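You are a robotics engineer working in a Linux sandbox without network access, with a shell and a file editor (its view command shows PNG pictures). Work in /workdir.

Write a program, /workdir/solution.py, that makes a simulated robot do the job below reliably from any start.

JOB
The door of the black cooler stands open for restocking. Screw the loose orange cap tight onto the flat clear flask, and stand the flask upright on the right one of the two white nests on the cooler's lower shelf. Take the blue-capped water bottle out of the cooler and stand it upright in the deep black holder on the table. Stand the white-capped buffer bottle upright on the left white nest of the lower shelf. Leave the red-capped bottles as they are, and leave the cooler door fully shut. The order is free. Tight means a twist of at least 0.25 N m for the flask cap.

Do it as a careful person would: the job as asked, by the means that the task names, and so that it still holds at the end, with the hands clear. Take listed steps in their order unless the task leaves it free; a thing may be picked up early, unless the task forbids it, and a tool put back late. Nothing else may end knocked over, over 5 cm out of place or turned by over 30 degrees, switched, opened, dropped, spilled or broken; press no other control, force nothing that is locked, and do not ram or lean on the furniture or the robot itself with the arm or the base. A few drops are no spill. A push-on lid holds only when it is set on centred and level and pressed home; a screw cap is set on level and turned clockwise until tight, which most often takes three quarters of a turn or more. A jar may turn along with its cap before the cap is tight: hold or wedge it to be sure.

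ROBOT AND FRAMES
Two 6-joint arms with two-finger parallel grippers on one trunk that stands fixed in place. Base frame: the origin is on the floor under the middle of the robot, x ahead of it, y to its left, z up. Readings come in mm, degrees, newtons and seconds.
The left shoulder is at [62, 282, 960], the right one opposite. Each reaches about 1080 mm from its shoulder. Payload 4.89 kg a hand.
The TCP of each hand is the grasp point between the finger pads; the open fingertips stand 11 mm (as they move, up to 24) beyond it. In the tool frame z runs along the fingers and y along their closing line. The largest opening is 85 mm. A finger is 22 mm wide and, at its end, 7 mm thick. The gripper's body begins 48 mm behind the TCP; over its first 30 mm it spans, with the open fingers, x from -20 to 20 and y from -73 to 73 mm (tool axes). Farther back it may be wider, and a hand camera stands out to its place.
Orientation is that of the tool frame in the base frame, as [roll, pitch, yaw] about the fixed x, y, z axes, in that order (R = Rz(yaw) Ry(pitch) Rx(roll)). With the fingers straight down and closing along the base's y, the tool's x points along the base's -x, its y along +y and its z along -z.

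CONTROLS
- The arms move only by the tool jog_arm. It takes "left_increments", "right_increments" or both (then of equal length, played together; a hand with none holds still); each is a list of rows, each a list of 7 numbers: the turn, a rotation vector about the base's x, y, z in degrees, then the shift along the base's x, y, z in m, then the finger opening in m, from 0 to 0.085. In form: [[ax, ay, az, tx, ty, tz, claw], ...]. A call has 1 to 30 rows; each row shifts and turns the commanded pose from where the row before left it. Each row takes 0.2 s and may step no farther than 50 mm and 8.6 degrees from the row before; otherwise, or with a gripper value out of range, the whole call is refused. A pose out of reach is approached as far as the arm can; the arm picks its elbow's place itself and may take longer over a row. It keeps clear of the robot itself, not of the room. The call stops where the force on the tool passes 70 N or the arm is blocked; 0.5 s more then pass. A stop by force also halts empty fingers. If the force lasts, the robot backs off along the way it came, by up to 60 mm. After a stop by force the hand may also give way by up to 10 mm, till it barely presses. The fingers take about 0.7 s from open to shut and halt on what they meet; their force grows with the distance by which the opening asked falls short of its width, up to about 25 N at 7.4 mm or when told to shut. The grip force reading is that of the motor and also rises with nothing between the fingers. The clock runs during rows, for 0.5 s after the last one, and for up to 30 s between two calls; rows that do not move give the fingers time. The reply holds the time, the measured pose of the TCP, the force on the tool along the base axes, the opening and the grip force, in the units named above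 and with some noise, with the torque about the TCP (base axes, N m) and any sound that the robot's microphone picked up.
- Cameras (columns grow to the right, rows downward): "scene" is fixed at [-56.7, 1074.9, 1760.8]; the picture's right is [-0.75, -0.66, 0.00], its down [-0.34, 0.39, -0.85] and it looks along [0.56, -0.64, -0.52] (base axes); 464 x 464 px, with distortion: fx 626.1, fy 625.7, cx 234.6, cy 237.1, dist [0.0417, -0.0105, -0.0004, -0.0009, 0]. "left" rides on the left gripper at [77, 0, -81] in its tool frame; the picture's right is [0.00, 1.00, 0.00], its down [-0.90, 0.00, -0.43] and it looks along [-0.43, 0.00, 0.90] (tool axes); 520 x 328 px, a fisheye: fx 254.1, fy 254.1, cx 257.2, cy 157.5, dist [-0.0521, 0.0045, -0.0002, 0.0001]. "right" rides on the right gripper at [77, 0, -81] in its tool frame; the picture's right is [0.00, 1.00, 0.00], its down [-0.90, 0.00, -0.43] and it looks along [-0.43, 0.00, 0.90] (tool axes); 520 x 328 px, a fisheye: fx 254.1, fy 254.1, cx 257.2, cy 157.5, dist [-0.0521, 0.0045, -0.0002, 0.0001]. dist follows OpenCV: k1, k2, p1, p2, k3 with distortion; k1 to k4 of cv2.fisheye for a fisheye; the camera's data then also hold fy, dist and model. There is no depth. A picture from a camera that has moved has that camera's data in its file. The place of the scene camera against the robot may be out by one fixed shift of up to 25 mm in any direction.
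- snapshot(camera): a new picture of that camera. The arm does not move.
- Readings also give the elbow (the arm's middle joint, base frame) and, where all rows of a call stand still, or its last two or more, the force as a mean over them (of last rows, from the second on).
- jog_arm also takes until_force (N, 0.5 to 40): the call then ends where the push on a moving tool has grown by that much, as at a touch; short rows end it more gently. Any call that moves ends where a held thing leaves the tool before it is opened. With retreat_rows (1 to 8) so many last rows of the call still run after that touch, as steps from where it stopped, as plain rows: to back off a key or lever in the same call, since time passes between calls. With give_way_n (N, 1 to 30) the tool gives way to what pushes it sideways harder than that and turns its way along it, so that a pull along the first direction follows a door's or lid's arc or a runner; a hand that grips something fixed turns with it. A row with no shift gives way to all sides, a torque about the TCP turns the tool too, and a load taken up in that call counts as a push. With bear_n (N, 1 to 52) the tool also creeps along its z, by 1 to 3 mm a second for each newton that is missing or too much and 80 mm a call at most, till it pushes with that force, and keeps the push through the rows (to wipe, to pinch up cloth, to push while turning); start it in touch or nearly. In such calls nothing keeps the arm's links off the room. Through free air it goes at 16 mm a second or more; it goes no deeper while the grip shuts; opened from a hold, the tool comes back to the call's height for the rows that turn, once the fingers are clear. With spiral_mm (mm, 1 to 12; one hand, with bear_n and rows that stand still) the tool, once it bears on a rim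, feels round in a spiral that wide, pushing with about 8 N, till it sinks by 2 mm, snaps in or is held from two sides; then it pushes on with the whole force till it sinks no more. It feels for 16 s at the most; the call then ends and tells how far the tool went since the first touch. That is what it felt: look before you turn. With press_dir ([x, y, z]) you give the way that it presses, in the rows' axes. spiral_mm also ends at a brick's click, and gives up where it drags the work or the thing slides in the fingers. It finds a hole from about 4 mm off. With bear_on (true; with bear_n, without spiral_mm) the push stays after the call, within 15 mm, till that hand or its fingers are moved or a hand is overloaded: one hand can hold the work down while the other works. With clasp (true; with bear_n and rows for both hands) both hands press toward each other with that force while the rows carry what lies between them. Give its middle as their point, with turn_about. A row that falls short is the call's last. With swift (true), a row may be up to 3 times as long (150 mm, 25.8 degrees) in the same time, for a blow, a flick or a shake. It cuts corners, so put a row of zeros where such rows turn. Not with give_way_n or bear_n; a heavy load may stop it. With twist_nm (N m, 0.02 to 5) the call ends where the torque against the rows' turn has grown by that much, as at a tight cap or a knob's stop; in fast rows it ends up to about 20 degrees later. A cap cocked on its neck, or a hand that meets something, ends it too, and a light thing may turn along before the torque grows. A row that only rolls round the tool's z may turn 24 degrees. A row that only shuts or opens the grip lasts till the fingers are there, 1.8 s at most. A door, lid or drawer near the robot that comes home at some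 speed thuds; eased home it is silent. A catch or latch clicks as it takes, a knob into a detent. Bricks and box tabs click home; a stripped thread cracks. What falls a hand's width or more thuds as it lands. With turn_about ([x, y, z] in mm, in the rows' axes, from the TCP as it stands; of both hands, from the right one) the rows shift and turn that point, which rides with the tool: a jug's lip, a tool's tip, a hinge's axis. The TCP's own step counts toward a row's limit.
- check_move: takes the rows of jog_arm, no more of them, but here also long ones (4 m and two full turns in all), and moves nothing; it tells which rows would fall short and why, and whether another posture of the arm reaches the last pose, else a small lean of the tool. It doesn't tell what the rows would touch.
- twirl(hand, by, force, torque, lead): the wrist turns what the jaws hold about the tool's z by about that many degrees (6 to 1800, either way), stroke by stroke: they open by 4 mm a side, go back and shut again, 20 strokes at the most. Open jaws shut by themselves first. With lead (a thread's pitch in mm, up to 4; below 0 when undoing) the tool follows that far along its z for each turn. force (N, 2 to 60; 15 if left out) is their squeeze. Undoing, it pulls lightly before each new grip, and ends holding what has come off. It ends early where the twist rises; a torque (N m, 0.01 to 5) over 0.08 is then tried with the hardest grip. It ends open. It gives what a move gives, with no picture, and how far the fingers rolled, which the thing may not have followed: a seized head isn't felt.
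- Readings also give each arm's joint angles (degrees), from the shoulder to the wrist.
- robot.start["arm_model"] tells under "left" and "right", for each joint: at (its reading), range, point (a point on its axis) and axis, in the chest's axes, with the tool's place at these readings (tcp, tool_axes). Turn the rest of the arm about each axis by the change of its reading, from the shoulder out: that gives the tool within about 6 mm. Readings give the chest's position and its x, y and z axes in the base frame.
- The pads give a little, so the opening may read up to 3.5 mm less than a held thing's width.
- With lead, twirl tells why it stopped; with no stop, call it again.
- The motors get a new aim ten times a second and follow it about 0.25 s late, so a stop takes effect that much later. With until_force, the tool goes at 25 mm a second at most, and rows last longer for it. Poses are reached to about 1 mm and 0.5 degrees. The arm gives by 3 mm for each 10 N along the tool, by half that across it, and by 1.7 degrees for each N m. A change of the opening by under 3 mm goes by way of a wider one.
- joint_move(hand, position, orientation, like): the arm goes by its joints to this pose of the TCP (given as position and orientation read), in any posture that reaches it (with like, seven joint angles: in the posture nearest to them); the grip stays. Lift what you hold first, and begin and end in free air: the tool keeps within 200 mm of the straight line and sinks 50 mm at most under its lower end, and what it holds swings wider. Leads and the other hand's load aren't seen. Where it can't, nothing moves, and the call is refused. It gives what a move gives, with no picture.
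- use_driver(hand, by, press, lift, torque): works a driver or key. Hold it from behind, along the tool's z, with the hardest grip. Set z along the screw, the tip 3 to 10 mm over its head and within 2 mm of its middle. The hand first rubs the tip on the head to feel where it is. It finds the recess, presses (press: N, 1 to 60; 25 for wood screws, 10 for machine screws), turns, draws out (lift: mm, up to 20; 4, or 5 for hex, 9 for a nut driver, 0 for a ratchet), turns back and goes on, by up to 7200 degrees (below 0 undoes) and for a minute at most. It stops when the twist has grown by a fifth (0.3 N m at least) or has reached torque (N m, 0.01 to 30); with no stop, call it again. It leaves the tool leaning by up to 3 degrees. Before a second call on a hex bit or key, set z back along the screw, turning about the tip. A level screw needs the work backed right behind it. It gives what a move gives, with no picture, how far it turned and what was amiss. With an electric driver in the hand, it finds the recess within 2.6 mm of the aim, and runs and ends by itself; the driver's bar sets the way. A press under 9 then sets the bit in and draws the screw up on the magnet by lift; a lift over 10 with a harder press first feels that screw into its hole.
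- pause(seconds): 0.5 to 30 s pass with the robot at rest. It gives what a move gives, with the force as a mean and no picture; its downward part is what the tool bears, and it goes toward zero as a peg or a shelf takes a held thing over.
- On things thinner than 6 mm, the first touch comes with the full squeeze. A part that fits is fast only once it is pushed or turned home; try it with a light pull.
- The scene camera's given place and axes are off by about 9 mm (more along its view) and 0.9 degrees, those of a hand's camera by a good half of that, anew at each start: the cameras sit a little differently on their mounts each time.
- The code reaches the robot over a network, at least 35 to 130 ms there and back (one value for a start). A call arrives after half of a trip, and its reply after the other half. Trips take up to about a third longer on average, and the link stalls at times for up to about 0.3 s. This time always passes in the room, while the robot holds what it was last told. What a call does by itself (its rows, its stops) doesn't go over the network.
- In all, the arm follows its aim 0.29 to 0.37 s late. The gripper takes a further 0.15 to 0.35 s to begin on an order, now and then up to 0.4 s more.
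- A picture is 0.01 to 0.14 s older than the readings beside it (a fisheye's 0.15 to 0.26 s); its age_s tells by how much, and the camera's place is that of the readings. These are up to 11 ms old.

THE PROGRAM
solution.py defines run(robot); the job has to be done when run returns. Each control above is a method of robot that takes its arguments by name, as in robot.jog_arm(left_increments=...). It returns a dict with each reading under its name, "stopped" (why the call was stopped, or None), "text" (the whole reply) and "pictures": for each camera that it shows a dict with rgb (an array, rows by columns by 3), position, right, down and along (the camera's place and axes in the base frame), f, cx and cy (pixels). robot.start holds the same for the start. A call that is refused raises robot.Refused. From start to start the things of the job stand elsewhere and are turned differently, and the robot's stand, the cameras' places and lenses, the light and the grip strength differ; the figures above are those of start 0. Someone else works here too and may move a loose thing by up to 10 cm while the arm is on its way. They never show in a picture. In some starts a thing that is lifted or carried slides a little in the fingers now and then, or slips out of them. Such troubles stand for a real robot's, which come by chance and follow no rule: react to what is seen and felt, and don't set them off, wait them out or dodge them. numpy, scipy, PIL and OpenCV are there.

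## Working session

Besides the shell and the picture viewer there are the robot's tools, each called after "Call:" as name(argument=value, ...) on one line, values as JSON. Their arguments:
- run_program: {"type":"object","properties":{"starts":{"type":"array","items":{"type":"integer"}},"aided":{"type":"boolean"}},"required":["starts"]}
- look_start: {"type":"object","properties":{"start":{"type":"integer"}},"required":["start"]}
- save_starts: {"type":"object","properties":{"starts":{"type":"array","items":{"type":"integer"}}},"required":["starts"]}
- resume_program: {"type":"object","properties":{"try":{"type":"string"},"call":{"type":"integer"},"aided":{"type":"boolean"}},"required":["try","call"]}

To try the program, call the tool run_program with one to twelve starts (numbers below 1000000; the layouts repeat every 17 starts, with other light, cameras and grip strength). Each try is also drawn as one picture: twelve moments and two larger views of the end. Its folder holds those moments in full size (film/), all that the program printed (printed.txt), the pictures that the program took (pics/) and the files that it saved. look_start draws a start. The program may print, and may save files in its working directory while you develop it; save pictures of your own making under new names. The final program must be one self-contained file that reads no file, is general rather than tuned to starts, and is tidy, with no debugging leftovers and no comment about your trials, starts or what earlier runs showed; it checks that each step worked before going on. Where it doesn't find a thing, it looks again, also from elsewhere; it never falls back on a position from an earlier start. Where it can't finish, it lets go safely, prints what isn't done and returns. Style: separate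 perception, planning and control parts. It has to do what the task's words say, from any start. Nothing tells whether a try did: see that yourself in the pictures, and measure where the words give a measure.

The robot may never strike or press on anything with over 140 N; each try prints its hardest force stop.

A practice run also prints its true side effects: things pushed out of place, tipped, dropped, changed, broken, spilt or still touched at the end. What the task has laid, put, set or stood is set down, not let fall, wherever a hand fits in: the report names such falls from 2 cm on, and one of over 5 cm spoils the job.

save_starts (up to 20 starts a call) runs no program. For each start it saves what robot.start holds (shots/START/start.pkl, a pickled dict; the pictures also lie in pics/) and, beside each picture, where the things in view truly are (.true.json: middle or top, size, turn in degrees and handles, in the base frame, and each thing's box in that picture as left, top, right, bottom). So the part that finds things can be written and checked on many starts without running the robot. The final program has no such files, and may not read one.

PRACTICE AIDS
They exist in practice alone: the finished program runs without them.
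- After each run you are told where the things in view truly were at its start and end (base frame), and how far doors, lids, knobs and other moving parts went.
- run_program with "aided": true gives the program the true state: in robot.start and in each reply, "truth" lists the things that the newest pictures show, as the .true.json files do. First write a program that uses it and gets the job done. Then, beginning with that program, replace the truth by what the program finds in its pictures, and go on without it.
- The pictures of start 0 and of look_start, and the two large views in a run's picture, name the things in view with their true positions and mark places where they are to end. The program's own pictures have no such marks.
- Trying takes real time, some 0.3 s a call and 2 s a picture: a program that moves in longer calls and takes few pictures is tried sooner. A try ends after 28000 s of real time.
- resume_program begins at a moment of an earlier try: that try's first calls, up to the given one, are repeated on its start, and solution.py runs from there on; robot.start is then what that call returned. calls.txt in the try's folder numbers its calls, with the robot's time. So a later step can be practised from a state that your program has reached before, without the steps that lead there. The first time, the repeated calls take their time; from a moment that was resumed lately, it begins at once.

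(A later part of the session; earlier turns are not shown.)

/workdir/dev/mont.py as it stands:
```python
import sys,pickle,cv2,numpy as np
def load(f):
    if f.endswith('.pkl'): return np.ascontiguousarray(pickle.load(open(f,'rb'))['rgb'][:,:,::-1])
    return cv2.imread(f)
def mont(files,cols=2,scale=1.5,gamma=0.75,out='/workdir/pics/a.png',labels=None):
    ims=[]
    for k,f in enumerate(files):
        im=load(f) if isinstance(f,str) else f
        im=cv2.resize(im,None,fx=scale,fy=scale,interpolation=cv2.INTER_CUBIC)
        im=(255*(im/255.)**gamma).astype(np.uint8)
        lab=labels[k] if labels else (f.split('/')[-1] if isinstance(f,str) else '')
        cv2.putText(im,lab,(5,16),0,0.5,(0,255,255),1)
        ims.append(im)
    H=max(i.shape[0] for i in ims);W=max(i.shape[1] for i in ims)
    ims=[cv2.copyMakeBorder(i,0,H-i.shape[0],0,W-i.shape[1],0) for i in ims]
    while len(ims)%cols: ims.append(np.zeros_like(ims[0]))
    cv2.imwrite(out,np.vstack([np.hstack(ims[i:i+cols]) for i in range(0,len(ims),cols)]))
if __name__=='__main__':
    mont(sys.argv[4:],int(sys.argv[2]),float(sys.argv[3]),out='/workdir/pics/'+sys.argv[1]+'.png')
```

```bash
cd /workdir; cat src/p3_control.py; cat build.sh; cat dev/trace.py
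```

```text
# ======================================================================================
# Control
# ======================================================================================

STILL = (np.zeros(3), np.zeros(3))


class Blocked(Unfinished):
    """The arm met something or fell short of its aim."""


class Dropped(Unfinished):
    """The held thing left the fingers."""


class Link:
    """The connection to the robot, with its latest readings."""

    def __init__(self, robot):
        self.robot, self.readings = robot, dict(robot.start)

    def call(self, control, **arguments):
        try:
            reply = getattr(self.robot, control)(**arguments)
        except self.robot.Refused as refusal:
            raise Blocked(f"{control} was refused: {refusal}") from refusal
        self.readings.update(reply)
        return reply


class Arm:
    """One arm; every move is checked for its arrival and for its load."""

    def __init__(self, link, hand):
        self.link, self.hand = link, hand
        self.mount = Mount()
        self.asked_opening = min(self.opening, OPEN)
        self.load = None

    def _reading(self, name):
        return np.array(self.link.readings[f"{self.hand}_{name}"], float)

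    @property
    def pose(self):
        axes = Rotation.from_euler("xyz", self._reading("orientation"), degrees=True).as_matrix()
        return Pose(self._reading("position"), axes)

    @property
    def joints(self):
        return self._reading("joint angles")

    @property
    def opening(self):
        return float(self._reading("width"))

    @property
    def flipped(self):
        return self.joints[5] < 0

    @property
    def twist(self):
        """The torque that resists a clockwise turn, in N m."""
        return self._reading("ft_torque")[2]

    def _jog(self, rows, **guards):
        """Plays rows of (rotation, shift); tells whether a guard ended them."""
        increments = [[*map(float, rotation), *map(float, np.divide(shift, 1000)), self.asked_opening / 1000]
                      for rotation, shift in rows]
        stopped = self.link.call("jog_arm", **{f"{self.hand}_increments": increments}, **guards)["stopped"] or ""
        if self.load and ("left the tool" in stopped or self.opening < 8):
            thing, self.load = self.load.thing, None
            raise Dropped(f"the {thing.name} slipped out of the fingers")
        if stopped and not (guards and "asked" in stopped):
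            raise Blocked(f"the {self.hand} arm was stopped ({stopped})")
        return bool(stopped)

    def _follow(self, poses, step, swing, settle, **guards):
        path = straight_path([self.pose, *poses], step, swing)
        rows = [(rotation_between(a.axes, b.axes), b.position - a.position) for a, b in zip(path, path[1:])]
        rows += [STILL] * settle
        return any(self._jog(rows[start:start + 30], **guards) for start in range(0, len(rows), 30))

    def _is_at(self, pose, distance, angle):
        here = self.pose
        return here.distance(pose) < distance and np.linalg.norm(rotation_between(here.axes, pose.axes)) < angle

    def move(self, *poses, step=40.0, swing=8.0):
        """Goes along straight lines through the poses."""
        if not all(self._is_at(pose, 2, 1) for pose in poses):
            self._follow(poses, step, swing, settle=2)
        if not self._is_at(poses[-1], 3, 2) and self._is_at(poses[-1], 15, 8):
            self._follow(poses[-1:], step, swing, settle=2)
        if not self._is_at(poses[-1], 6, 4):
            raise Blocked(f"the {self.hand} arm fell short of its aim")

    def swing(self, *targets):
        """Goes along straight lines in joint space through poses or joint angles."""
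        joint_sets = [solve_arm(self.hand, t, self.flipped) if isinstance(t, Pose) else t for t in targets]
        if any(joints is None for joints in joint_sets):
            raise Blocked(f"a pose is out of the {self.hand} arm's reach")
        self.move(*joint_path(self.hand, [self.joints, *joint_sets]), step=49.0, swing=8.5)

    def repose(self, joints):
        """Goes to joint angles in any posture."""
        pose = arm_frames(self.hand, joints)[0]
        orientation = Rotation.from_matrix(pose.axes).as_euler("xyz", degrees=True)
        self.link.call("joint_move", hand=self.hand, position=pose.position.tolist(),
                       orientation=orientation.tolist(), like=[float(angle) for angle in joints])
        if np.abs(self.joints - joints).max() > 6:
            raise Blocked(f"the {self.hand} arm did not take the posture asked")

    def touch(self, *poses, force, step=3.0):
        """Creeps through the poses; tells whether it met something."""
        return self._follow(poses, step, 3.0, settle=0, until_force=force)

    def screw(self, angle, rate, **guards):
        """Turns clockwise about the vertical; tells whether a guard ended the turn."""
        rows = [(-rate * EZ, np.zeros(3))] * round(angle / rate)
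        return self._jog(rows + [STILL] * 2, **guards)

    def grip(self, opening):
        """Opens or shuts the fingers and returns the width between them."""
        if opening > 0:
            self.load = None
        if opening != self.asked_opening:
            self.asked_opening = opening
            self._jog([STILL] * 3)
        return self.opening

    def look(self):
        picture = self.link.call("snapshot", camera=self.hand)["pictures"][self.hand]
        return View(picture, self.pose, self.opening, self.mount)


#!/bin/bash
# usage: build.sh [dev]
cd /workdir
python3 - "$1" <<'P'
import sys
parts=[open(f'src/{n}.py').read().strip('\n') for n in ('p0_head','p1_perception','p2_planning','p3_control','p4_job')]
if sys.argv[1]=='dev': parts.append(open('dev/trace.py').read().strip('\n'))
open('solution.py','w').write('\n\n\n'.join(parts)+'\n')
P
python3 -c "import ast;ast.parse(open('/workdir/solution.py').read())" && wc -l solution.py


# ---------------- development trace (not part of the final program) ----------------
import pickle, sys, time, traceback
np.set_printoptions(precision=1, suppress=True, linewidth=200)
NAMES = {"orange cap": "flask cap", "flask": "culture flask", "water bottle": "sterile water bottle",
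         "buffer bottle": "buffer bottle", "black holder": "deep plate holder seat"}
DEV = dict(n=0, truth={}, seen={}, views=[], job=None, log=None, t=0)
def log(*a):
    DEV["log"].write(f"[{DEV['n']} {DEV['t']:.0f}s] " + " ".join(str(x) for x in a) + "\n"); DEV["log"].flush()
def say(*a):
    log(*a); print(f"[{DEV['n']}]", *a)
def true_pose(name):
    t = DEV["truth"].get(NAMES[name])
    if not t: return None
    if "top" in t: return upright(np.array(t["top"]) - [0, 0, 6], t["yaw"] + 90)
    return upright((*t["centre"][:2], t["foot_top_z"][0]), t["yaw"])
_call = Link.call
def call(self, control, **k):
    DEV["n"] += 1
    try: r = _call(self, control, **k)
    except Blocked as e: say("REFUSED", e); raise
    DEV["t"] = r.get("t", DEV["t"])
    job = DEV["job"]
    who = [f.name for f in traceback.extract_stack() if f.name in vars(Job)][-1:]
    h = "right" if "right_increments" in k else "left"
    log(control, *who, {a: b for a, b in k.items() if "increments" not in a and a not in ("like", "position", "orientation")}, h[0], r.get(h + "_position"), "w", r.get(h + "_width"),
        "F", r.get(h + "_ft_force"), "T", r.get(h + "_ft_torque"), "q6", r.get(h + "_joint angles", [0])[-1], (r["stopped"] or "")[:90], *[l for l in r["text"].split("\n") if l.startswith("heard")])
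    if r["stopped"] and "asked" not in r["stopped"]: say("STOP", *who, r["stopped"][:110])
    if "heard" in r["text"] and "thud" in r["text"]: say("THUD", *who)
    if control == "snapshot": DEV["picture"] = r["pictures"][k["camera"]]
    hand = job.left.pose
    DEV["truth"] = {t["name"]: t for t in r.get("truth") or []}
    for name, tn in NAMES.items():
        t = DEV["truth"].get(tn)
        if not t: continue
        c = np.array(t.get("centre") or t.get("top")); rel = hand.inward(c); tilt = t.get("tilt", 0)
        if name in DEV["seen"]:
            c0, rel0, tilt0 = DEV["seen"][name]
            if np.abs(c - c0).max() > 3:
                if np.linalg.norm(rel) < 110 and job.left.asked_opening == 0:
                    if np.abs(rel - rel0).max() > 3.5 and np.linalg.norm(rel0) < 110: say("SLID", *who, name, np.round(rel0), "->", np.round(rel), "tilt", tilt0, "->", tilt, "z", c[2])
                elif not (name == "orange cap" and job.scene.flask.top is not COLLAR):
                    say("MOVED", *who, name, c0, "->", c, "yaw", t["yaw"], "tilt", tilt, "hand", np.round(hand.position))
        DEV["seen"][name] = (c, rel, tilt)
    return r
Link.call = call
_view = Arm.look
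def view(self):
    v = _view(self); picture = DEV["picture"]
    DEV["views"].append(dict(n=DEV["n"], hand=self.hand, tcp=v.hand.position, R=v.hand.axes, w=v.opening, mount=self.mount.error.copy(), truth=list(DEV["truth"].values()),
        load=self.load and (self.load.thing.name, self.load.in_hand.position, self.load.in_hand.axes), **{a: b for a, b in picture.items() if a != "rgb"}))
    return v
Arm.look = view
_search = search
def search(*a, **k):
    m = _search(*a, **k); DEV["q"] = round(float(m.quality), 2); return m
_find = Scene.find
def find(self, thing, views, guesses, *a):
    ok = _find(self, thing, views, guesses, *a); p = true_pose(thing.name)
    e = None if not ok or p is None else np.append(thing.pose.position - p.position, wrap(thing.pose.yaw - p.yaw, 180) * thing.oblong)
    log("   find", thing.name, ok, "q", DEV["q"], "guesses", len(guesses), "err", e)
    if e is not None and np.abs(e).max() > 6: say("BADFIND", thing.name, e, DEV["q"])
    return ok
Scene.find = find
def wrap_measure(f, tag):
    def g(v, load):
        r = f(v, load); p = true_pose(load.thing.name)
        if r is None: say(tag, "None", load.thing.name)
        else:
            w = v.hand @ r; t = DEV["truth"].get(NAMES[load.thing.name])
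            half = {"flask": 78, "orange cap": 8.5}.get(load.thing.name, 88)
            log("   ", tag, load.thing.name, "change", r.position - load.in_hand.position, "tilt %.1f" % w.tilt,
                *(["err", w.outward((0, 0, half)) - t["centre"], "true tilt", t["tilt"], "yaw err %.1f" % wrap(w.yaw - p.yaw, 180)] if p else []))
        return r
    return g
measure_in_hand = wrap_measure(measure_in_hand, "in_hand"); measure_hanging = wrap_measure(measure_hanging, "hanging")
_hook = Job._hook_cap
def hook(self, *a):
    ok = _hook(self, *a)
    (log if ok else say)("hook", ok, a[2], "z %.1f" % ((self.left.pose @ self.left.load.in_hand).position[2] - 956)); return ok
Job._hook_cap = hook
_init = Job.__init__
def init(self, robot):
    _init(self, robot); DEV["job"] = self
Job.__init__ = init
_run = run
def run(robot):
    DEV["log"] = open("log.txt", "w"); t0 = time.process_time()
    try: _run(robot)
    finally:
        pickle.dump(DEV["views"], open("views.pkl", "wb"))
        print("calls", DEV["n"], "t", DEV["t"], "cpu %.0f" % (time.process_time() - t0))
```

```bash
cd /workdir; cat src/p4_job.py
```

```text
# ======================================================================================
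# The job
# ======================================================================================

ATTEMPTS = 5
TIGHT_TWIST, LEAST_TWIST = 0.36, 0.29  # N m: aimed at, and accepted when the fingers slip


class Job:
    """The steps of the job; each one checks its result and tries again where that can help."""

    def __init__(self, robot):
        link = Link(robot)
        self.left, self.right = Arm(link, "left"), Arm(link, "right")
        self.scene = Scene()
        self.planner = Planner(self.scene)
        self.taken_from = None
        self.cap_tight = self.door_shut = False

    def undone(self):
        scene = self.scene
        placed = [scene.holder.pose is not None and scene.is_seated(thing)
                  for thing in (scene.flask, scene.water, scene.buffer)]
        goals = ("the cap screwed tight", "the flask on the right nest", "the water bottle in the holder",
                 "the buffer bottle on the left nest", "the cooler door shut")
        return [goal for goal, met in zip(goals, (self.cap_tight, *placed, self.door_shut)) if not met]

    # ---- looking ----

    def survey(self):
        """Finds the furniture, the door and the loose things, and calibrates the left camera."""
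        left, scene = self.left, self.scene
        for lookout in BENCH_LOOKOUTS:
            left.move(lookout)
            cooler_views = [left.look()]
            if scene.find_bench(cooler_views):
                break
        else:
            raise Unfinished("the nests in the cooler were not found")
        left.move(scene.bench @ COOLER_LOOKOUT)
        cooler_views.append(left.look())
        left.move(scene.bench @ COOLER_CORNER)
        for shift in ((0, 0, 0), (-20, 25, 0), (0, -25, 15)):
            if scene.calibrate(cooler_views, [self._look_from(scene.bench @ lookout.shifted(shift))
                                              for lookout in TABLE_LOOKOUTS]):
                break
        else:
            raise Unfinished("the things on the table were not found")
        if not scene.find_door(cooler_views):
            raise Unfinished("the cooler door was not found")
        scene.find(scene.water, cooler_views, scene.cooler_tiles())

    def _travel(self, pose):
        if self.left.flipped:
            self.left.move(*self.planner.route(self.left.pose, pose))
        else:
            self.left.swing(pose)

    def _look_from(self, pose):
        self._travel(pose)
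        return self.left.look()

    def _locate(self, thing):
        """Searches for a thing whose place is not known."""
        lookouts = LEVEL_LOOKOUTS if self.left.flipped else TABLE_LOOKOUTS
        if thing.pose is None and not any(self.scene.track(thing, self._look_from(self.scene.bench @ lookout))
                                          for lookout in lookouts):
            raise Unfinished(f"the {thing.name} was not found")

    def _as_planned(self, thing, planned, view):
        """Whether a picture shows a thing, and all around it, where a plan has them."""
        scene = self.scene
        if scene.should_show(thing, view) and not scene.track(thing, view):
            thing.pose = None
        others_moved = scene.watch(view, besides=thing)
        return (not others_moved and thing.pose is not None and thing.pose.distance(planned) < 6
                and abs(wrap(thing.pose.yaw - planned.yaw, 180)) * thing.oblong < 5)

    def _look_at_load(self):
        """Notes how the load sits in the fingers now, and returns the view past it."""
        left, thing = self.left, self.left.load.thing
        view = left.look()
        left.load = Load(thing, measure_in_hand(view, left.load))
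        return view.behind([(thing.shape, view.hand @ left.load.in_hand)])

    # ---- taking and setting down ----

    def _take(self, thing, choose_grasp, opening, width):
        """Reaches for a thing, looking again at every stop, and shuts the fingers on it."""
        left = self.left
        for _ in range(ATTEMPTS):
            left.grip(opening)
            self._locate(thing)
            planned, way_back = thing.pose, []
            *stops, grasp = self.planner.reach_path(choose_grasp())
            self._travel(stops[0])
            for stop in stops:
                left.move(stop)
                way_back.insert(0, stop)
                if not self._as_planned(thing, planned, left.look()):
                    break
            else:
                met = left.touch(grasp.shifted(thing.pose.position - planned.position), force=8, step=5)
                if not met and abs(left.grip(0) - width) < 2.5:
                    left.load = held_load(thing, left.pose)
                    self.taken_from, thing.pose = thing.pose, None
                    return
                left.grip(opening)
            left.move(*way_back)
        raise Unfinished(f"the {thing.name} could not be taken hold of")

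    def _lift(self):
        _, above, outside = self.planner.lift_path(self.left.pose)
        self.left.move(above, step=15)
        self.left.move(outside, step=30)

    def _set_down(self, choose_path):
        """Lowers the load until its seat bears it, lets go and checks that it stands there."""
        left, scene, thing = self.left, self.scene, self.left.load.thing
        for _ in range(ATTEMPTS):
            *stops, low = choose_path()
            seat = low @ left.load.in_hand
            self._travel(stops[0])
            way_back = []
            for stop in stops:
                left.move(stop, step=30)
                way_back.insert(0, stop)
                if scene.watch(self._look_at_load()):
                    break
            else:
                low = seat @ left.load.in_hand.inverse()
                met = left.touch(low.shifted(20 * EZ), low.shifted(-20 * EZ), force=3, step=3)
                if met and left.pose.position[2] - low.position[2] < 9:
                    return self._release(thing, seat)
            left.move(*way_back)
        raise Unfinished(f"the {thing.name} could not be set down")

    def _release(self, thing, seat):
        left = self.left
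        left.grip(OPEN)
        outside, lookout, *_ = self.planner.reach_path(left.pose)
        left.move(lookout, step=20)
        thing.pose = seat
        if not self.scene.track(thing, left.look()):
            thing.pose = None
        left.move(outside)
        self._locate(thing)

    def _back_off(self):
        """Opens the fingers and leaves a thing that has slipped out of them."""
        self.left.grip(OPEN)
        self.left.move(*self.planner.reach_path(self.left.pose)[-2::-1], step=20)

    def let_go(self):
        """Puts a held thing back where it was taken; keeps it if there is no safe way."""
        left = self.left
        with suppress(Unfinished):
            if left.load and left.flipped:
                self._set_down(lambda: self.planner.placing(left.load, self.taken_from))
            elif left.load:
                self._set_down(lambda: self.planner.lift_path(self.taken_from @ left.load.in_hand.inverse())[::-1])

    # ---- the cap ----

    def cap_flask(self):
        """Screws the cap on tight and leaves the flask standing on the table."""
        scene, left = self.scene, self.left
        for _ in range(2 * ATTEMPTS):
            try:
                if scene.flask.top is COLLAR:
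                    self._seat_cap()
                self._lift_by_cap()
                if left.load.thing is scene.flask:
                    self._tighten()
                    return self._set_down(lambda: self.planner.parking(left.load))
            except Dropped:
                self._back_off()
                if self.cap_tight:
                    return
        raise Unfinished("the cap could not be screwed on")

    def _seat_cap(self):
        left, scene, planner = self.left, self.scene, self.planner
        if not left.load:
            self._take(scene.cap, planner.cap_grasp, 50, scene.cap.grip_width)
            self._lift()
        for bias in (0, 0, 2, -2, 0, 1, -1):
            self._locate(scene.flask)
            planned, (yaw, lean) = scene.flask.pose, planner.hooking(left.load)
            hover = (planner.cap_on_neck(yaw, lean) @ left.load.in_hand.inverse()).at_height(HOVER_Z)
            left.swing(hover)
            if not self._as_planned(scene.flask, planned, self._look_at_load()):
                continue
            if self._hook_cap(yaw, lean, bias):
                left.grip(45)
                scene.flask.top = SEATED_TOP
                left.move(left.pose.at_height(HOVER_Z))
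                return
            left.move(hover)
        raise Unfinished("the cap could not be set on the neck")

    def _hook_cap(self, yaw, lean, bias):
        """Dips one side of the cap over the neck, draws it home, levels it and presses it down."""
        left = self.left

        def at(tilt, slide, rise):
            return self.planner.cap_on_neck(yaw, lean, tilt, slide + bias, rise) @ left.load.in_hand.inverse()

        def rise_now(tilt, slide):
            return left.pose.position[2] - at(tilt, slide, 0).position[2]

        left.move(at(HOOK_TILT, 4, 12))
        left.touch(at(HOOK_TILT, 4, -7), force=2, step=2)
        rise = rise_now(HOOK_TILT, 4)
        left.move(at(HOOK_TILT, 4, rise + 1), at(HOOK_TILT, -3.5, rise + 1), at(10, -3.5, rise - 1.5),
                  at(0, -3, rise - 1), at(0, 0, rise - 2), step=1.5, swing=3.0)
        met = left.touch(at(0, 0, -20), force=3, step=2)
        seated = met and rise_now(0, 0) < -7.5
        if not seated:
            left.move(at(0, 0, 15), step=10)
        return seated

    def _lift_by_cap(self):
        """Starts the thread and lifts; the hand then holds the flask, or only its cap."""
        left, scene, flask = self.left, self.scene, self.scene.flask
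        sweep = FIRST_TURN if flask.top is SEATED_TOP else 0
        self._take(flask, lambda: self.planner.neck_grasp(sweep), 45, scene.cap.grip_width)
        if sweep:
            left.screw(sweep, 12, bear_n=8, twist_nm=0.2)
        left.load = Load(flask, left.pose.inverse() @ self.taken_from)
        left.move(left.pose.shifted(60 * EZ), step=15)
        for _ in range(3):
            view = left.look()
            flask.top = COLLAR
            if scene.find(flask, [view], [self.taken_from]):
                left.load = Load(scene.cap, left.load.in_hand @ Pose((0, 0, 143)))
                return
            flask.top = SCREWED_TOP
            if self._sight_hanging(view):
                return
            left.swing(left.pose.turned(EZ, 40, left.pose.position))
        raise Unfinished("the flask was lost from sight")

    def _sight_hanging(self, view):
        left = self.left
        in_hand = measure_hanging(view, Load(left.load.thing, measure_in_hand(view, left.load)))
        left.load = Load(left.load.thing, in_hand or left.load.in_hand)
        return in_hand is not None

    def _tighten(self):
        """Brings the flask to the right hand, which holds it while the left one twists the cap."""
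        left, right = self.left, self.right
        left.move(*self.planner.hanging_path(left.pose.shifted(-60 * EZ), left.load)[1:], step=30)
        left.swing(LEFT_HUB)
        left.move(LEFT_TUCKED)
        left.swing(LEFT_FOLDED, LEFT_BEHIND)
        before = MEETING.shifted(-90 * MEETING.axes[:, 2])
        right.grip(75)
        right.move(Pose((300, -450, 1230), right.pose.axes))
        right.swing(RIGHT_FOLDED, RIGHT_BEHIND, RIGHT_READY, before)
        try:
            left.swing(self.planner.meeting(left.load).shifted((0, 60, 15)))
            self._sight_hanging(left.look())
            left.move(self.planner.meeting(left.load))
            right.move(MEETING.shifted(-6 * MEETING.axes[:, 2]), step=20)
            if abs(right.grip(0) - self.scene.flask.grip_width) > 3:
                raise Unfinished("the right hand did not get hold of the flask")
            flask = left.pose @ left.load.in_hand
            self._twist_tight()
            left.load = Load(left.load.thing, left.pose.inverse() @ flask)
        finally:
            right.grip(75)
            right.move(before)
            right.swing(RIGHT_READY, RIGHT_BEHIND)
            left.move(left.pose.shifted((0, 60, 15)))
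            left.swing(LEFT_BEHIND, LEFT_FOLDED)
            left.move(LEFT_TUCKED, LEFT_HUB)

    def _twist_tight(self):
        left, twists = self.left, []
        for _ in range(60):
            if left.joints[6] < -160:
                load = left.load
                left.grip(45)
                left.swing(left.pose.turned(EZ, 120, left.pose.position))
                left.grip(0)
                left.load = load
            stopped = left.screw(8, 4, twist_nm=0.6)
            twists.append(left.twist)
            if stopped or twists[-1] > TIGHT_TWIST or min(twists[-4:]) > LEAST_TWIST:
                self.cap_tight = True
                return
        raise Unfinished("the cap did not come tight")

    # ---- the cooler ----

    def restock(self):
        """Carries the flask and the bottles to their seats with a level hand."""
        left, scene, planner = self.left, self.scene, self.planner
        left.swing(FLIP_START)
        for joints in (*FLIP_JOINTS, solve_arm("left", FLIP_END, flipped=True)):
            left.repose(joints)
        goods = (scene.flask, scene.water, scene.buffer)
        for _ in range(2 * ATTEMPTS):
            for thing in (scene.holder, *goods):
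                self._locate(thing)
            misplaced = [thing for thing in goods if not scene.is_seated(thing)]
            if not misplaced:
                return
            thing = planner.next_to_carry(misplaced)
            try:
                self._take(thing, lambda: planner.side_grasp(thing), OPEN, thing.grip_width)
                self._lift()
                if thing is scene.water:
                    self._sight_holder()
                self._set_down(lambda: planner.placing(left.load, scene.seat(thing)))
            except Dropped:
                self._back_off()
        raise Unfinished("the flask and the bottles could not all be set in place")

    def _sight_holder(self):
        """Looks at the holder past the held bottle."""
        left = self.left
        for lookout in self.planner.holder_lookouts(left.pose, left.load)[:3]:
            self._travel(lookout.at_height(TRAVEL_Z))
            left.move(lookout)
            found = self.scene.track(self.scene.holder, self._look_at_load())
            left.move(lookout.at_height(TRAVEL_Z))
            if found:
                return

    def shut_door(self):
        """Pushes the door home with the right hand and feels that it stays shut."""
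        right, scene, planner = self.right, self.scene, self.planner
        self._travel(scene.bench @ LEFT_ASIDE)
        start = scene.door_angle + 8
        push = planner.door_arc(start)
        joints = solve_arm("right", push(start))
        right.grip(0)
        right.swing(np.array([joints[0], *RIGHT_BEHIND[1:]]), joints)
        right.move(*map(push, np.arange(start, 5, -3)), push(5), step=15)
        for force in (12, 20, 30):
            right.touch(push(-2), force=force)
            right.move(push(5), step=15)
            if right.touch(push(-2), force=3) and right.pose.distance(push(0)) < 11:
                self.door_shut = True
                break
        right.move(push(5), push(5).shifted(-100 * scene.bench.axes[:, 0]), step=20)
        if not self.door_shut:
            raise Unfinished("the door did not stay shut")


def run(robot):
    job = Job(robot)
    try:
        job.survey()
        job.cap_flask()
        job.restock()
        job.shut_door()
    except Unfinished as problem:
        job.let_go()
        print(f"Stopped: {problem}. Not done: {', '.join(job.undone())}.")
    else:
        print("The job is done.")
```

```bash
cd /workdir; ls runs | tail -30; cat dev/lg.sh; cat dev/pv.py; cat dev/pl.py; cat dev/t12.py; cat runs/020_start15/printed.txt; cat runs/020_start13/printed.txt;  cat runs/020_start12/printed.txt
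```

```text
006_start0
007_start0
008_start0
009_start0
010_start0
011_start1
012_start1
012_start2
013_start1
014_start1
014_start2
015_start1
015_start2
016_start3
016_start4
016_start5
016_start6
016_start7
016_start8
017_start9
018_start9
019_start9
020_start10
020_start11
020_start12
020_start13
020_start14
020_start15
020_start16
020_start20
#!/bin/bash
# lg.sh run from to
awk -v a=$2 -v b=$3 '{n=substr($1,2)+0} n>=a && n<=b' /workdir/runs/$1*/log.txt | grep -v snapshot | sed 's/jog_arm //; s/stopped in row [0-9]* (.* hand): //; s/the force on the tool changed by as much[^h]*\(h[^e][^h]*\)*/TOUCH /; s/ {} / /; s/ q6 [-0-9.]*//' | cut -c1-190
import sys,pickle,time,glob,os
exec(open('/workdir/src/p0_head.py').read()+open('/workdir/src/p1_perception.py').read())
np.set_printoptions(precision=1,suppress=True,linewidth=220)
from mont import mont
def loadv(f,mount):
    d=pickle.load(open(f,'rb'));v=View(d,Pose(d['tcp'],d['R']),d['w'],mount);v.truth={t['name']:t for t in d['truth'] or []};v.name=os.path.basename(f)[:-4];return v
def tpose(v,n):
    t=v.truth.get(n)
    if not t: return None
    if 'top' in t: return upright(np.array(t['top'])-[0,0,6*('holder' in n)],t['yaw']+90)
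    return upright((*t['centre'][:2],t['foot_top_z'][0]),t['yaw'])
def draw(v,items,s=2,mask=False):
    im=cv2.resize(np.ascontiguousarray(v.rgb[:,:,::-1]).astype(np.uint8),None,fx=s,fy=s,interpolation=cv2.INTER_CUBIC)
    im=(255*(im/255.)**.75).astype(np.uint8)
    if mask:
        c,_=cv2.findContours(cv2.resize(v.free_area.astype(np.uint8),None,fx=s,fy=s,interpolation=0),cv2.RETR_LIST,cv2.CHAIN_APPROX_NONE);cv2.drawContours(im,c,-1,(255,0,255),1)
    for sh,p in items:
        if p is None: continue
        P,uv,n,ch=v.trace(sh,p)
        for a,b in zip(uv,n):
            a=(a+.5)*s-.5;cv2.line(im,tuple(int(x*16) for x in a),tuple(int(x*16) for x in a+b*3),(0,255,0),1,cv2.LINE_AA,4)
    return im
def loadrun(folder):
    """views of a traced run, by call number"""
    folder=glob.glob(f'/workdir/runs/{folder}*')[0] if not folder.startswith('/') else folder
    metas=pickle.load(open(folder+'/views.pkl','rb'));files=sorted(f for f in glob.glob(folder+'/pics/*.png') if not os.path.basename(f).startswith('000'))
    assert len(files)==len(metas),(len(files),len(metas))
    V={};sc=Scene();TH={t.name:t for t in sc.things}
    for d,f in zip(metas,files):
        d=dict(d,rgb=cv2.imread(f)[:,:,::-1]);m=Mount();m.error=d['mount']
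        v=View(d,Pose(d['tcp'],d['R']),d['w'],m);v.load=d['load'] and Load(TH[d['load'][0]],Pose(*d["load"][1:3]),d["w"]);v.truth={t['name']:t for t in d['truth']};V[d['n']]=v
    return V,sc
import sys,json,time,pickle
exec(''.join(open(f'/workdir/src/{n}.py').read() for n in ('p0_head','p1_perception','p2_planning')))
np.set_printoptions(precision=0,suppress=True,linewidth=220)
def layout(i):
    th={}
    for c in ['scene','left','right']:
        for t in json.load(open(f'/workdir/shots/{i}/pics/000_{c}.true.json'))['things']: th[t['name']]=t
    sc=Scene()
    def P(n):
        t=th[n]
        return upright(np.array(t['top'])-[0,0,6*('holder' in n)],t['yaw']+90) if 'top' in t else upright((*t['centre'][:2],t['foot_top_z'][0]),t['yaw'])
    sc.bench=Pose(np.array(th['lower left cooler nest']['top'])-LEFT_NEST);sc.cap.pose=sc.bench@Pose((850,500,800))
    sc.flask.pose=P('culture flask');sc.buffer.pose=P('buffer bottle');sc.holder.pose=P('deep plate holder seat')
    sc.water.pose=P('sterile water bottle') if 'sterile water bottle' in th else sc.bench@Pose(LEFT_NEST+[20,-15,0])
    sc.door_angle=65
    return sc
def simulate(sc,verbose=True):
    pl=Planner(sc);out=[];B=sc.bench
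    g=pl.cap_grasp();out.append(f'cap y{wrap(g.yaw+180):.0f} c{pl.clearance(pl.reach_path(g),opening=50,besides=[sc.cap]):.0f}')
    load=held_load(sc.cap,g);sc.cap.pose=None
    yaw,lean=pl.hooking(load);h=(pl.cap_on_neck(yaw,lean)@load.in_hand.inverse()).at_height(HOVER_Z)
    out.append(f'hook y{wrap(h.yaw+180):.0f} c{pl.clearance([h],opening=29):.0f}')
    g=pl.neck_grasp(FIRST_TURN);out.append(f'neck y{wrap(g.yaw+180):.0f} c{pl.clearance(pl.reach_path(g),opening=45,besides=[sc.flask]):.0f}')
    g=g.turned(EZ,-FIRST_TURN,g.position);load=Load(sc.flask,g.inverse()@sc.flask.pose);sc.flask.pose=None
    p=pl.hanging_path(g,load);out.append(f'hang c{pl.clearance(p,opening=29,load=load):.0f}')
    m=pl.meeting(load);out.append(f'q6 {solve_arm("left",m)[6]:.0f}')
    load=Load(sc.flask,m.turned(EZ,-105,m.position).inverse()@m@load.in_hand)
    p=pl.parking(load);sc.flask.pose=p[-1]@load.in_hand;out.append(f'park {B.inward(sc.flask.pose.position)[:2]} y{wrap(sc.flask.pose.yaw,180):.0f} h{wrap(p[-1].yaw+180):.0f}')
    at=FLIP_END
    for k in range(3):
        t=pl.next_to_carry([t for t in (sc.flask,sc.water,sc.buffer) if not sc.is_seated(t)])
        g=pl.side_grasp(t);load=held_load(t,g);c=pl._visit_room(g,load,[t]);r=pl.clearance(pl.route(at,pl.reach_path(g)[0]),True)
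        t.pose=None;at=pl.lift_path(g)[-1];lk=''
        if t is sc.water:
            L=pl.holder_lookouts(at,load);lk=f' lk{len(L)}'
            if L: at=L[0].at_height(TRAVEL_Z);lk+=str(L[0].position-sc.holder.pose.position)
        p=pl.placing(load,sc.seat(t));c2=pl._visit_room(p[-1],load,[]);r2=pl.clearance(pl.route(at,p[0]),True,72,load)
        t.pose=p[-1]@load.in_hand;at=pl.reach_path(p[-1])[0]
        out.append(f'{t.name[:3]} a{heading(g.axes[:,2]):.0f} c{c:.0f} r{r:.0f}{lk} > a{heading(p[-1].axes[:,2]):.0f} c{c2:.0f} r{r2:.0f} d{t.pose.distance(sc.seat(t)):.0f}')
    out.append(f'aside {pl.clearance(pl.route(at,B@LEFT_ASIDE),True):.0f} door {pl.door_arc(73).args}')
    out.append('look '+' '.join(f'{pl.clearance([B@l],True):.0f}' for l in LEVEL_LOOKOUTS)+' / '+' '.join(f'{pl.clearance([B@l]):.0f}' for l in [COOLER_LOOKOUT,COOLER_CORNER]+TABLE_LOOKOUTS)+' / '+' '.join(f'{pl.clearance([l]):.0f}' for l in BENCH_LOOKOUTS))
    return out
if __name__=='__main__':
    for i in map(int,sys.argv[1:] or range(17)):
        sc=layout(i);t0=time.time()
        try: out=simulate(sc)
        except Unfinished as e: out=['FAIL '+str(e)]
        print(i,sc.bench.position[:2],' | '.join(out),f'{time.time()-t0:.0f}s')
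from pv import *
import pv
NM={"orange cap": "flask cap", "flask": "culture flask", "water bottle": "sterile water bottle","buffer bottle": "buffer bottle"}
_q=pv.quality;Q=[]
def q(*a,**k):
    r=_q(*a,**k);Q.append(r);return r
pv.quality=q
for r in sys.argv[1:]:
    folder=glob.glob(f'/workdir/runs/{r}')[0]
    V,sc=loadrun(folder);sc.flask.top=SCREWED_TOP;out=[];first={}
    for n,v in V.items():
        if not v.load or NM[v.load.thing.name] not in v.truth: first={};continue
        th=v.load.thing;t=v.truth[NM[th.name]];load=first.setdefault(th,v.load);Q.clear();t0=time.time()
        m=measure_in_hand(v,load);w=v.hand@m.in_hand;half={"flask": 78, "orange cap": 8.5}.get(th.name, 88)
        e=w.outward((0,0,half))-t['centre']
        out.append(f'{n} {th.name[:3]} q{max(Q):.2f}'+(f' CH e{e} tilt {w.tilt:.1f}/{t["tilt"]}' if m is not load else f' e{e} /{t["tilt"]}' if np.abs(e).max()>3 else ''))
    print(r,' | '.join(out),f't{time.time()-t0:.2f}')
[23] SLID _seat_cap orange cap [ 1. -1. 18.] -> [ 1.  0. 30.] tilt 0 -> 0 z 1001.0
[51] hanging None flask
[100] SLID _lift orange cap [67.  0. -5.] -> [ 62.   0. -10.] tilt 0 -> 3 z 1203.0
[101] SLID _travel orange cap [ 62.   0. -10.] -> [ 59.   0. -17.] tilt 3 -> 7 z 1191.0
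[105] STOP _set_down stopped in row 6 (left hand): the arm was blocked (forearm on something outside); the commanded pose is now th
[111] MOVED _release flask [867. 439. 881.] -> [878. 439. 878.] yaw 180.0 tilt 0 hand [859. 439. 893.]
Stopped: the left arm was stopped (stopped in row 6 (left hand): the arm was blocked (forearm on something outside); the commanded pose is now the measured one). Not done: the flask on the right nest, the water bottle in the holder, the buffer bottle on the left nest, the cooler door shut.
calls 114 t 261.4 cpu 15
[54] hanging None flask
[107] SLID _lift orange cap [67. -0. -6.] -> [22.  0. -2.] tilt 0 -> 10 z 967.0
[107] SLID _lift flask [-3. -0. 13.] -> [-44.  -0.  29.] tilt 0 -> 10 z 895.0
[112] SLID _set_down orange cap [22.  0. -1.] -> [21. -1. 21.] tilt 9 -> 45 z 1148.0
[112] SLID _set_down flask [-44.  -0.  29.] -> [-45.   0. -11.] tilt 10 -> 45 z 1096.0
[113] STOP _set_down stopped in row 3 (left hand): the force on the tool passed its limit at 480 N (the readings are from after the
[113] SLID _set_down orange cap [21. -1. 21.] -> [ 2. -0. 23.] tilt 45 -> 82 z 1030.0
[113] SLID _set_down flask [-45.   0. -11.] -> [-51.   0. -29.] tilt 45 -> 82 z 1020.0
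[114] STOP _travel stopped in row 1 (left hand): the arm was blocked (forearm on something outside); the commanded pose is now th
[114] THUD _travel
Stopped: the left arm was stopped (stopped in row 3 (left hand): the force on the tool passed its limit at 480 N (the readings are from after the stop); the commanded pose is now the measured one). Not done: the flask on the right nest, the water bottle in the holder, the buffer bottle on the left nest, the cooler door shut.
calls 114 t 262.7 cpu 13
[53] hanging None flask
[152] BADFIND flask [  0.9   0.5   0.  -67.2] 0.81
[153] SLID _set_down buffer bottle [-72.  -1.  14.] -> [-65.   1. -36.] tilt 2 -> 42 z 1092.0
[157] SLID _set_down buffer bottle [-65.   2. -39.] -> [-79.   0.  10.] tilt 43 -> 9 z 1067.0
[158] BADFIND flask [  0.9   0.2   0.  -67.3] 0.81
[159] SLID _set_down buffer bottle [-79.   0.  10.] -> [-66.   1. -38.] tilt 9 -> 43 z 1090.0
[163] SLID _set_down buffer bottle [-65.   2. -39.] -> [-81.   0.   9.] tilt 44 -> 9 z 1064.0
[165] BADFIND flask [  1.2  -0.    0.  -67.1] 0.81
[166] SLID _set_down buffer bottle [-81.   0.   9.] -> [-66.   2. -40.] tilt 10 -> 45 z 1088.0
[169] SLID _set_down buffer bottle [-65.   2. -41.] -> [-82.   1.   9.] tilt 45 -> 10 z 1064.0
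[172] SLID _set_down buffer bottle [-82.   1.   9.] -> [-68.   1. -39.] tilt 11 -> 44 z 1088.0
[176] SLID _set_down buffer bottle [-66.   2. -42.] -> [-83.   1.  11.] tilt 46 -> 9 z 1062.0
[180] SLID _set_down buffer bottle [-83.   1.  12.] -> [-65.   1. -43.] tilt 9 -> 48 z 1081.0
[183] SLID _set_down buffer bottle [-65.   1. -43.] -> [-85.   0.  11.] tilt 48 -> 9 z 1049.0
[186] SLID _set_down buffer bottle [-85.   1.  12.] -> [-78.   2.   8.] tilt 9 -> 9 z 891.0
Stopped: the buffer bottle could not be set down. Not done: the buffer bottle on the left nest, the cooler door shut.
calls 186 t 374.8 cpu 20
```

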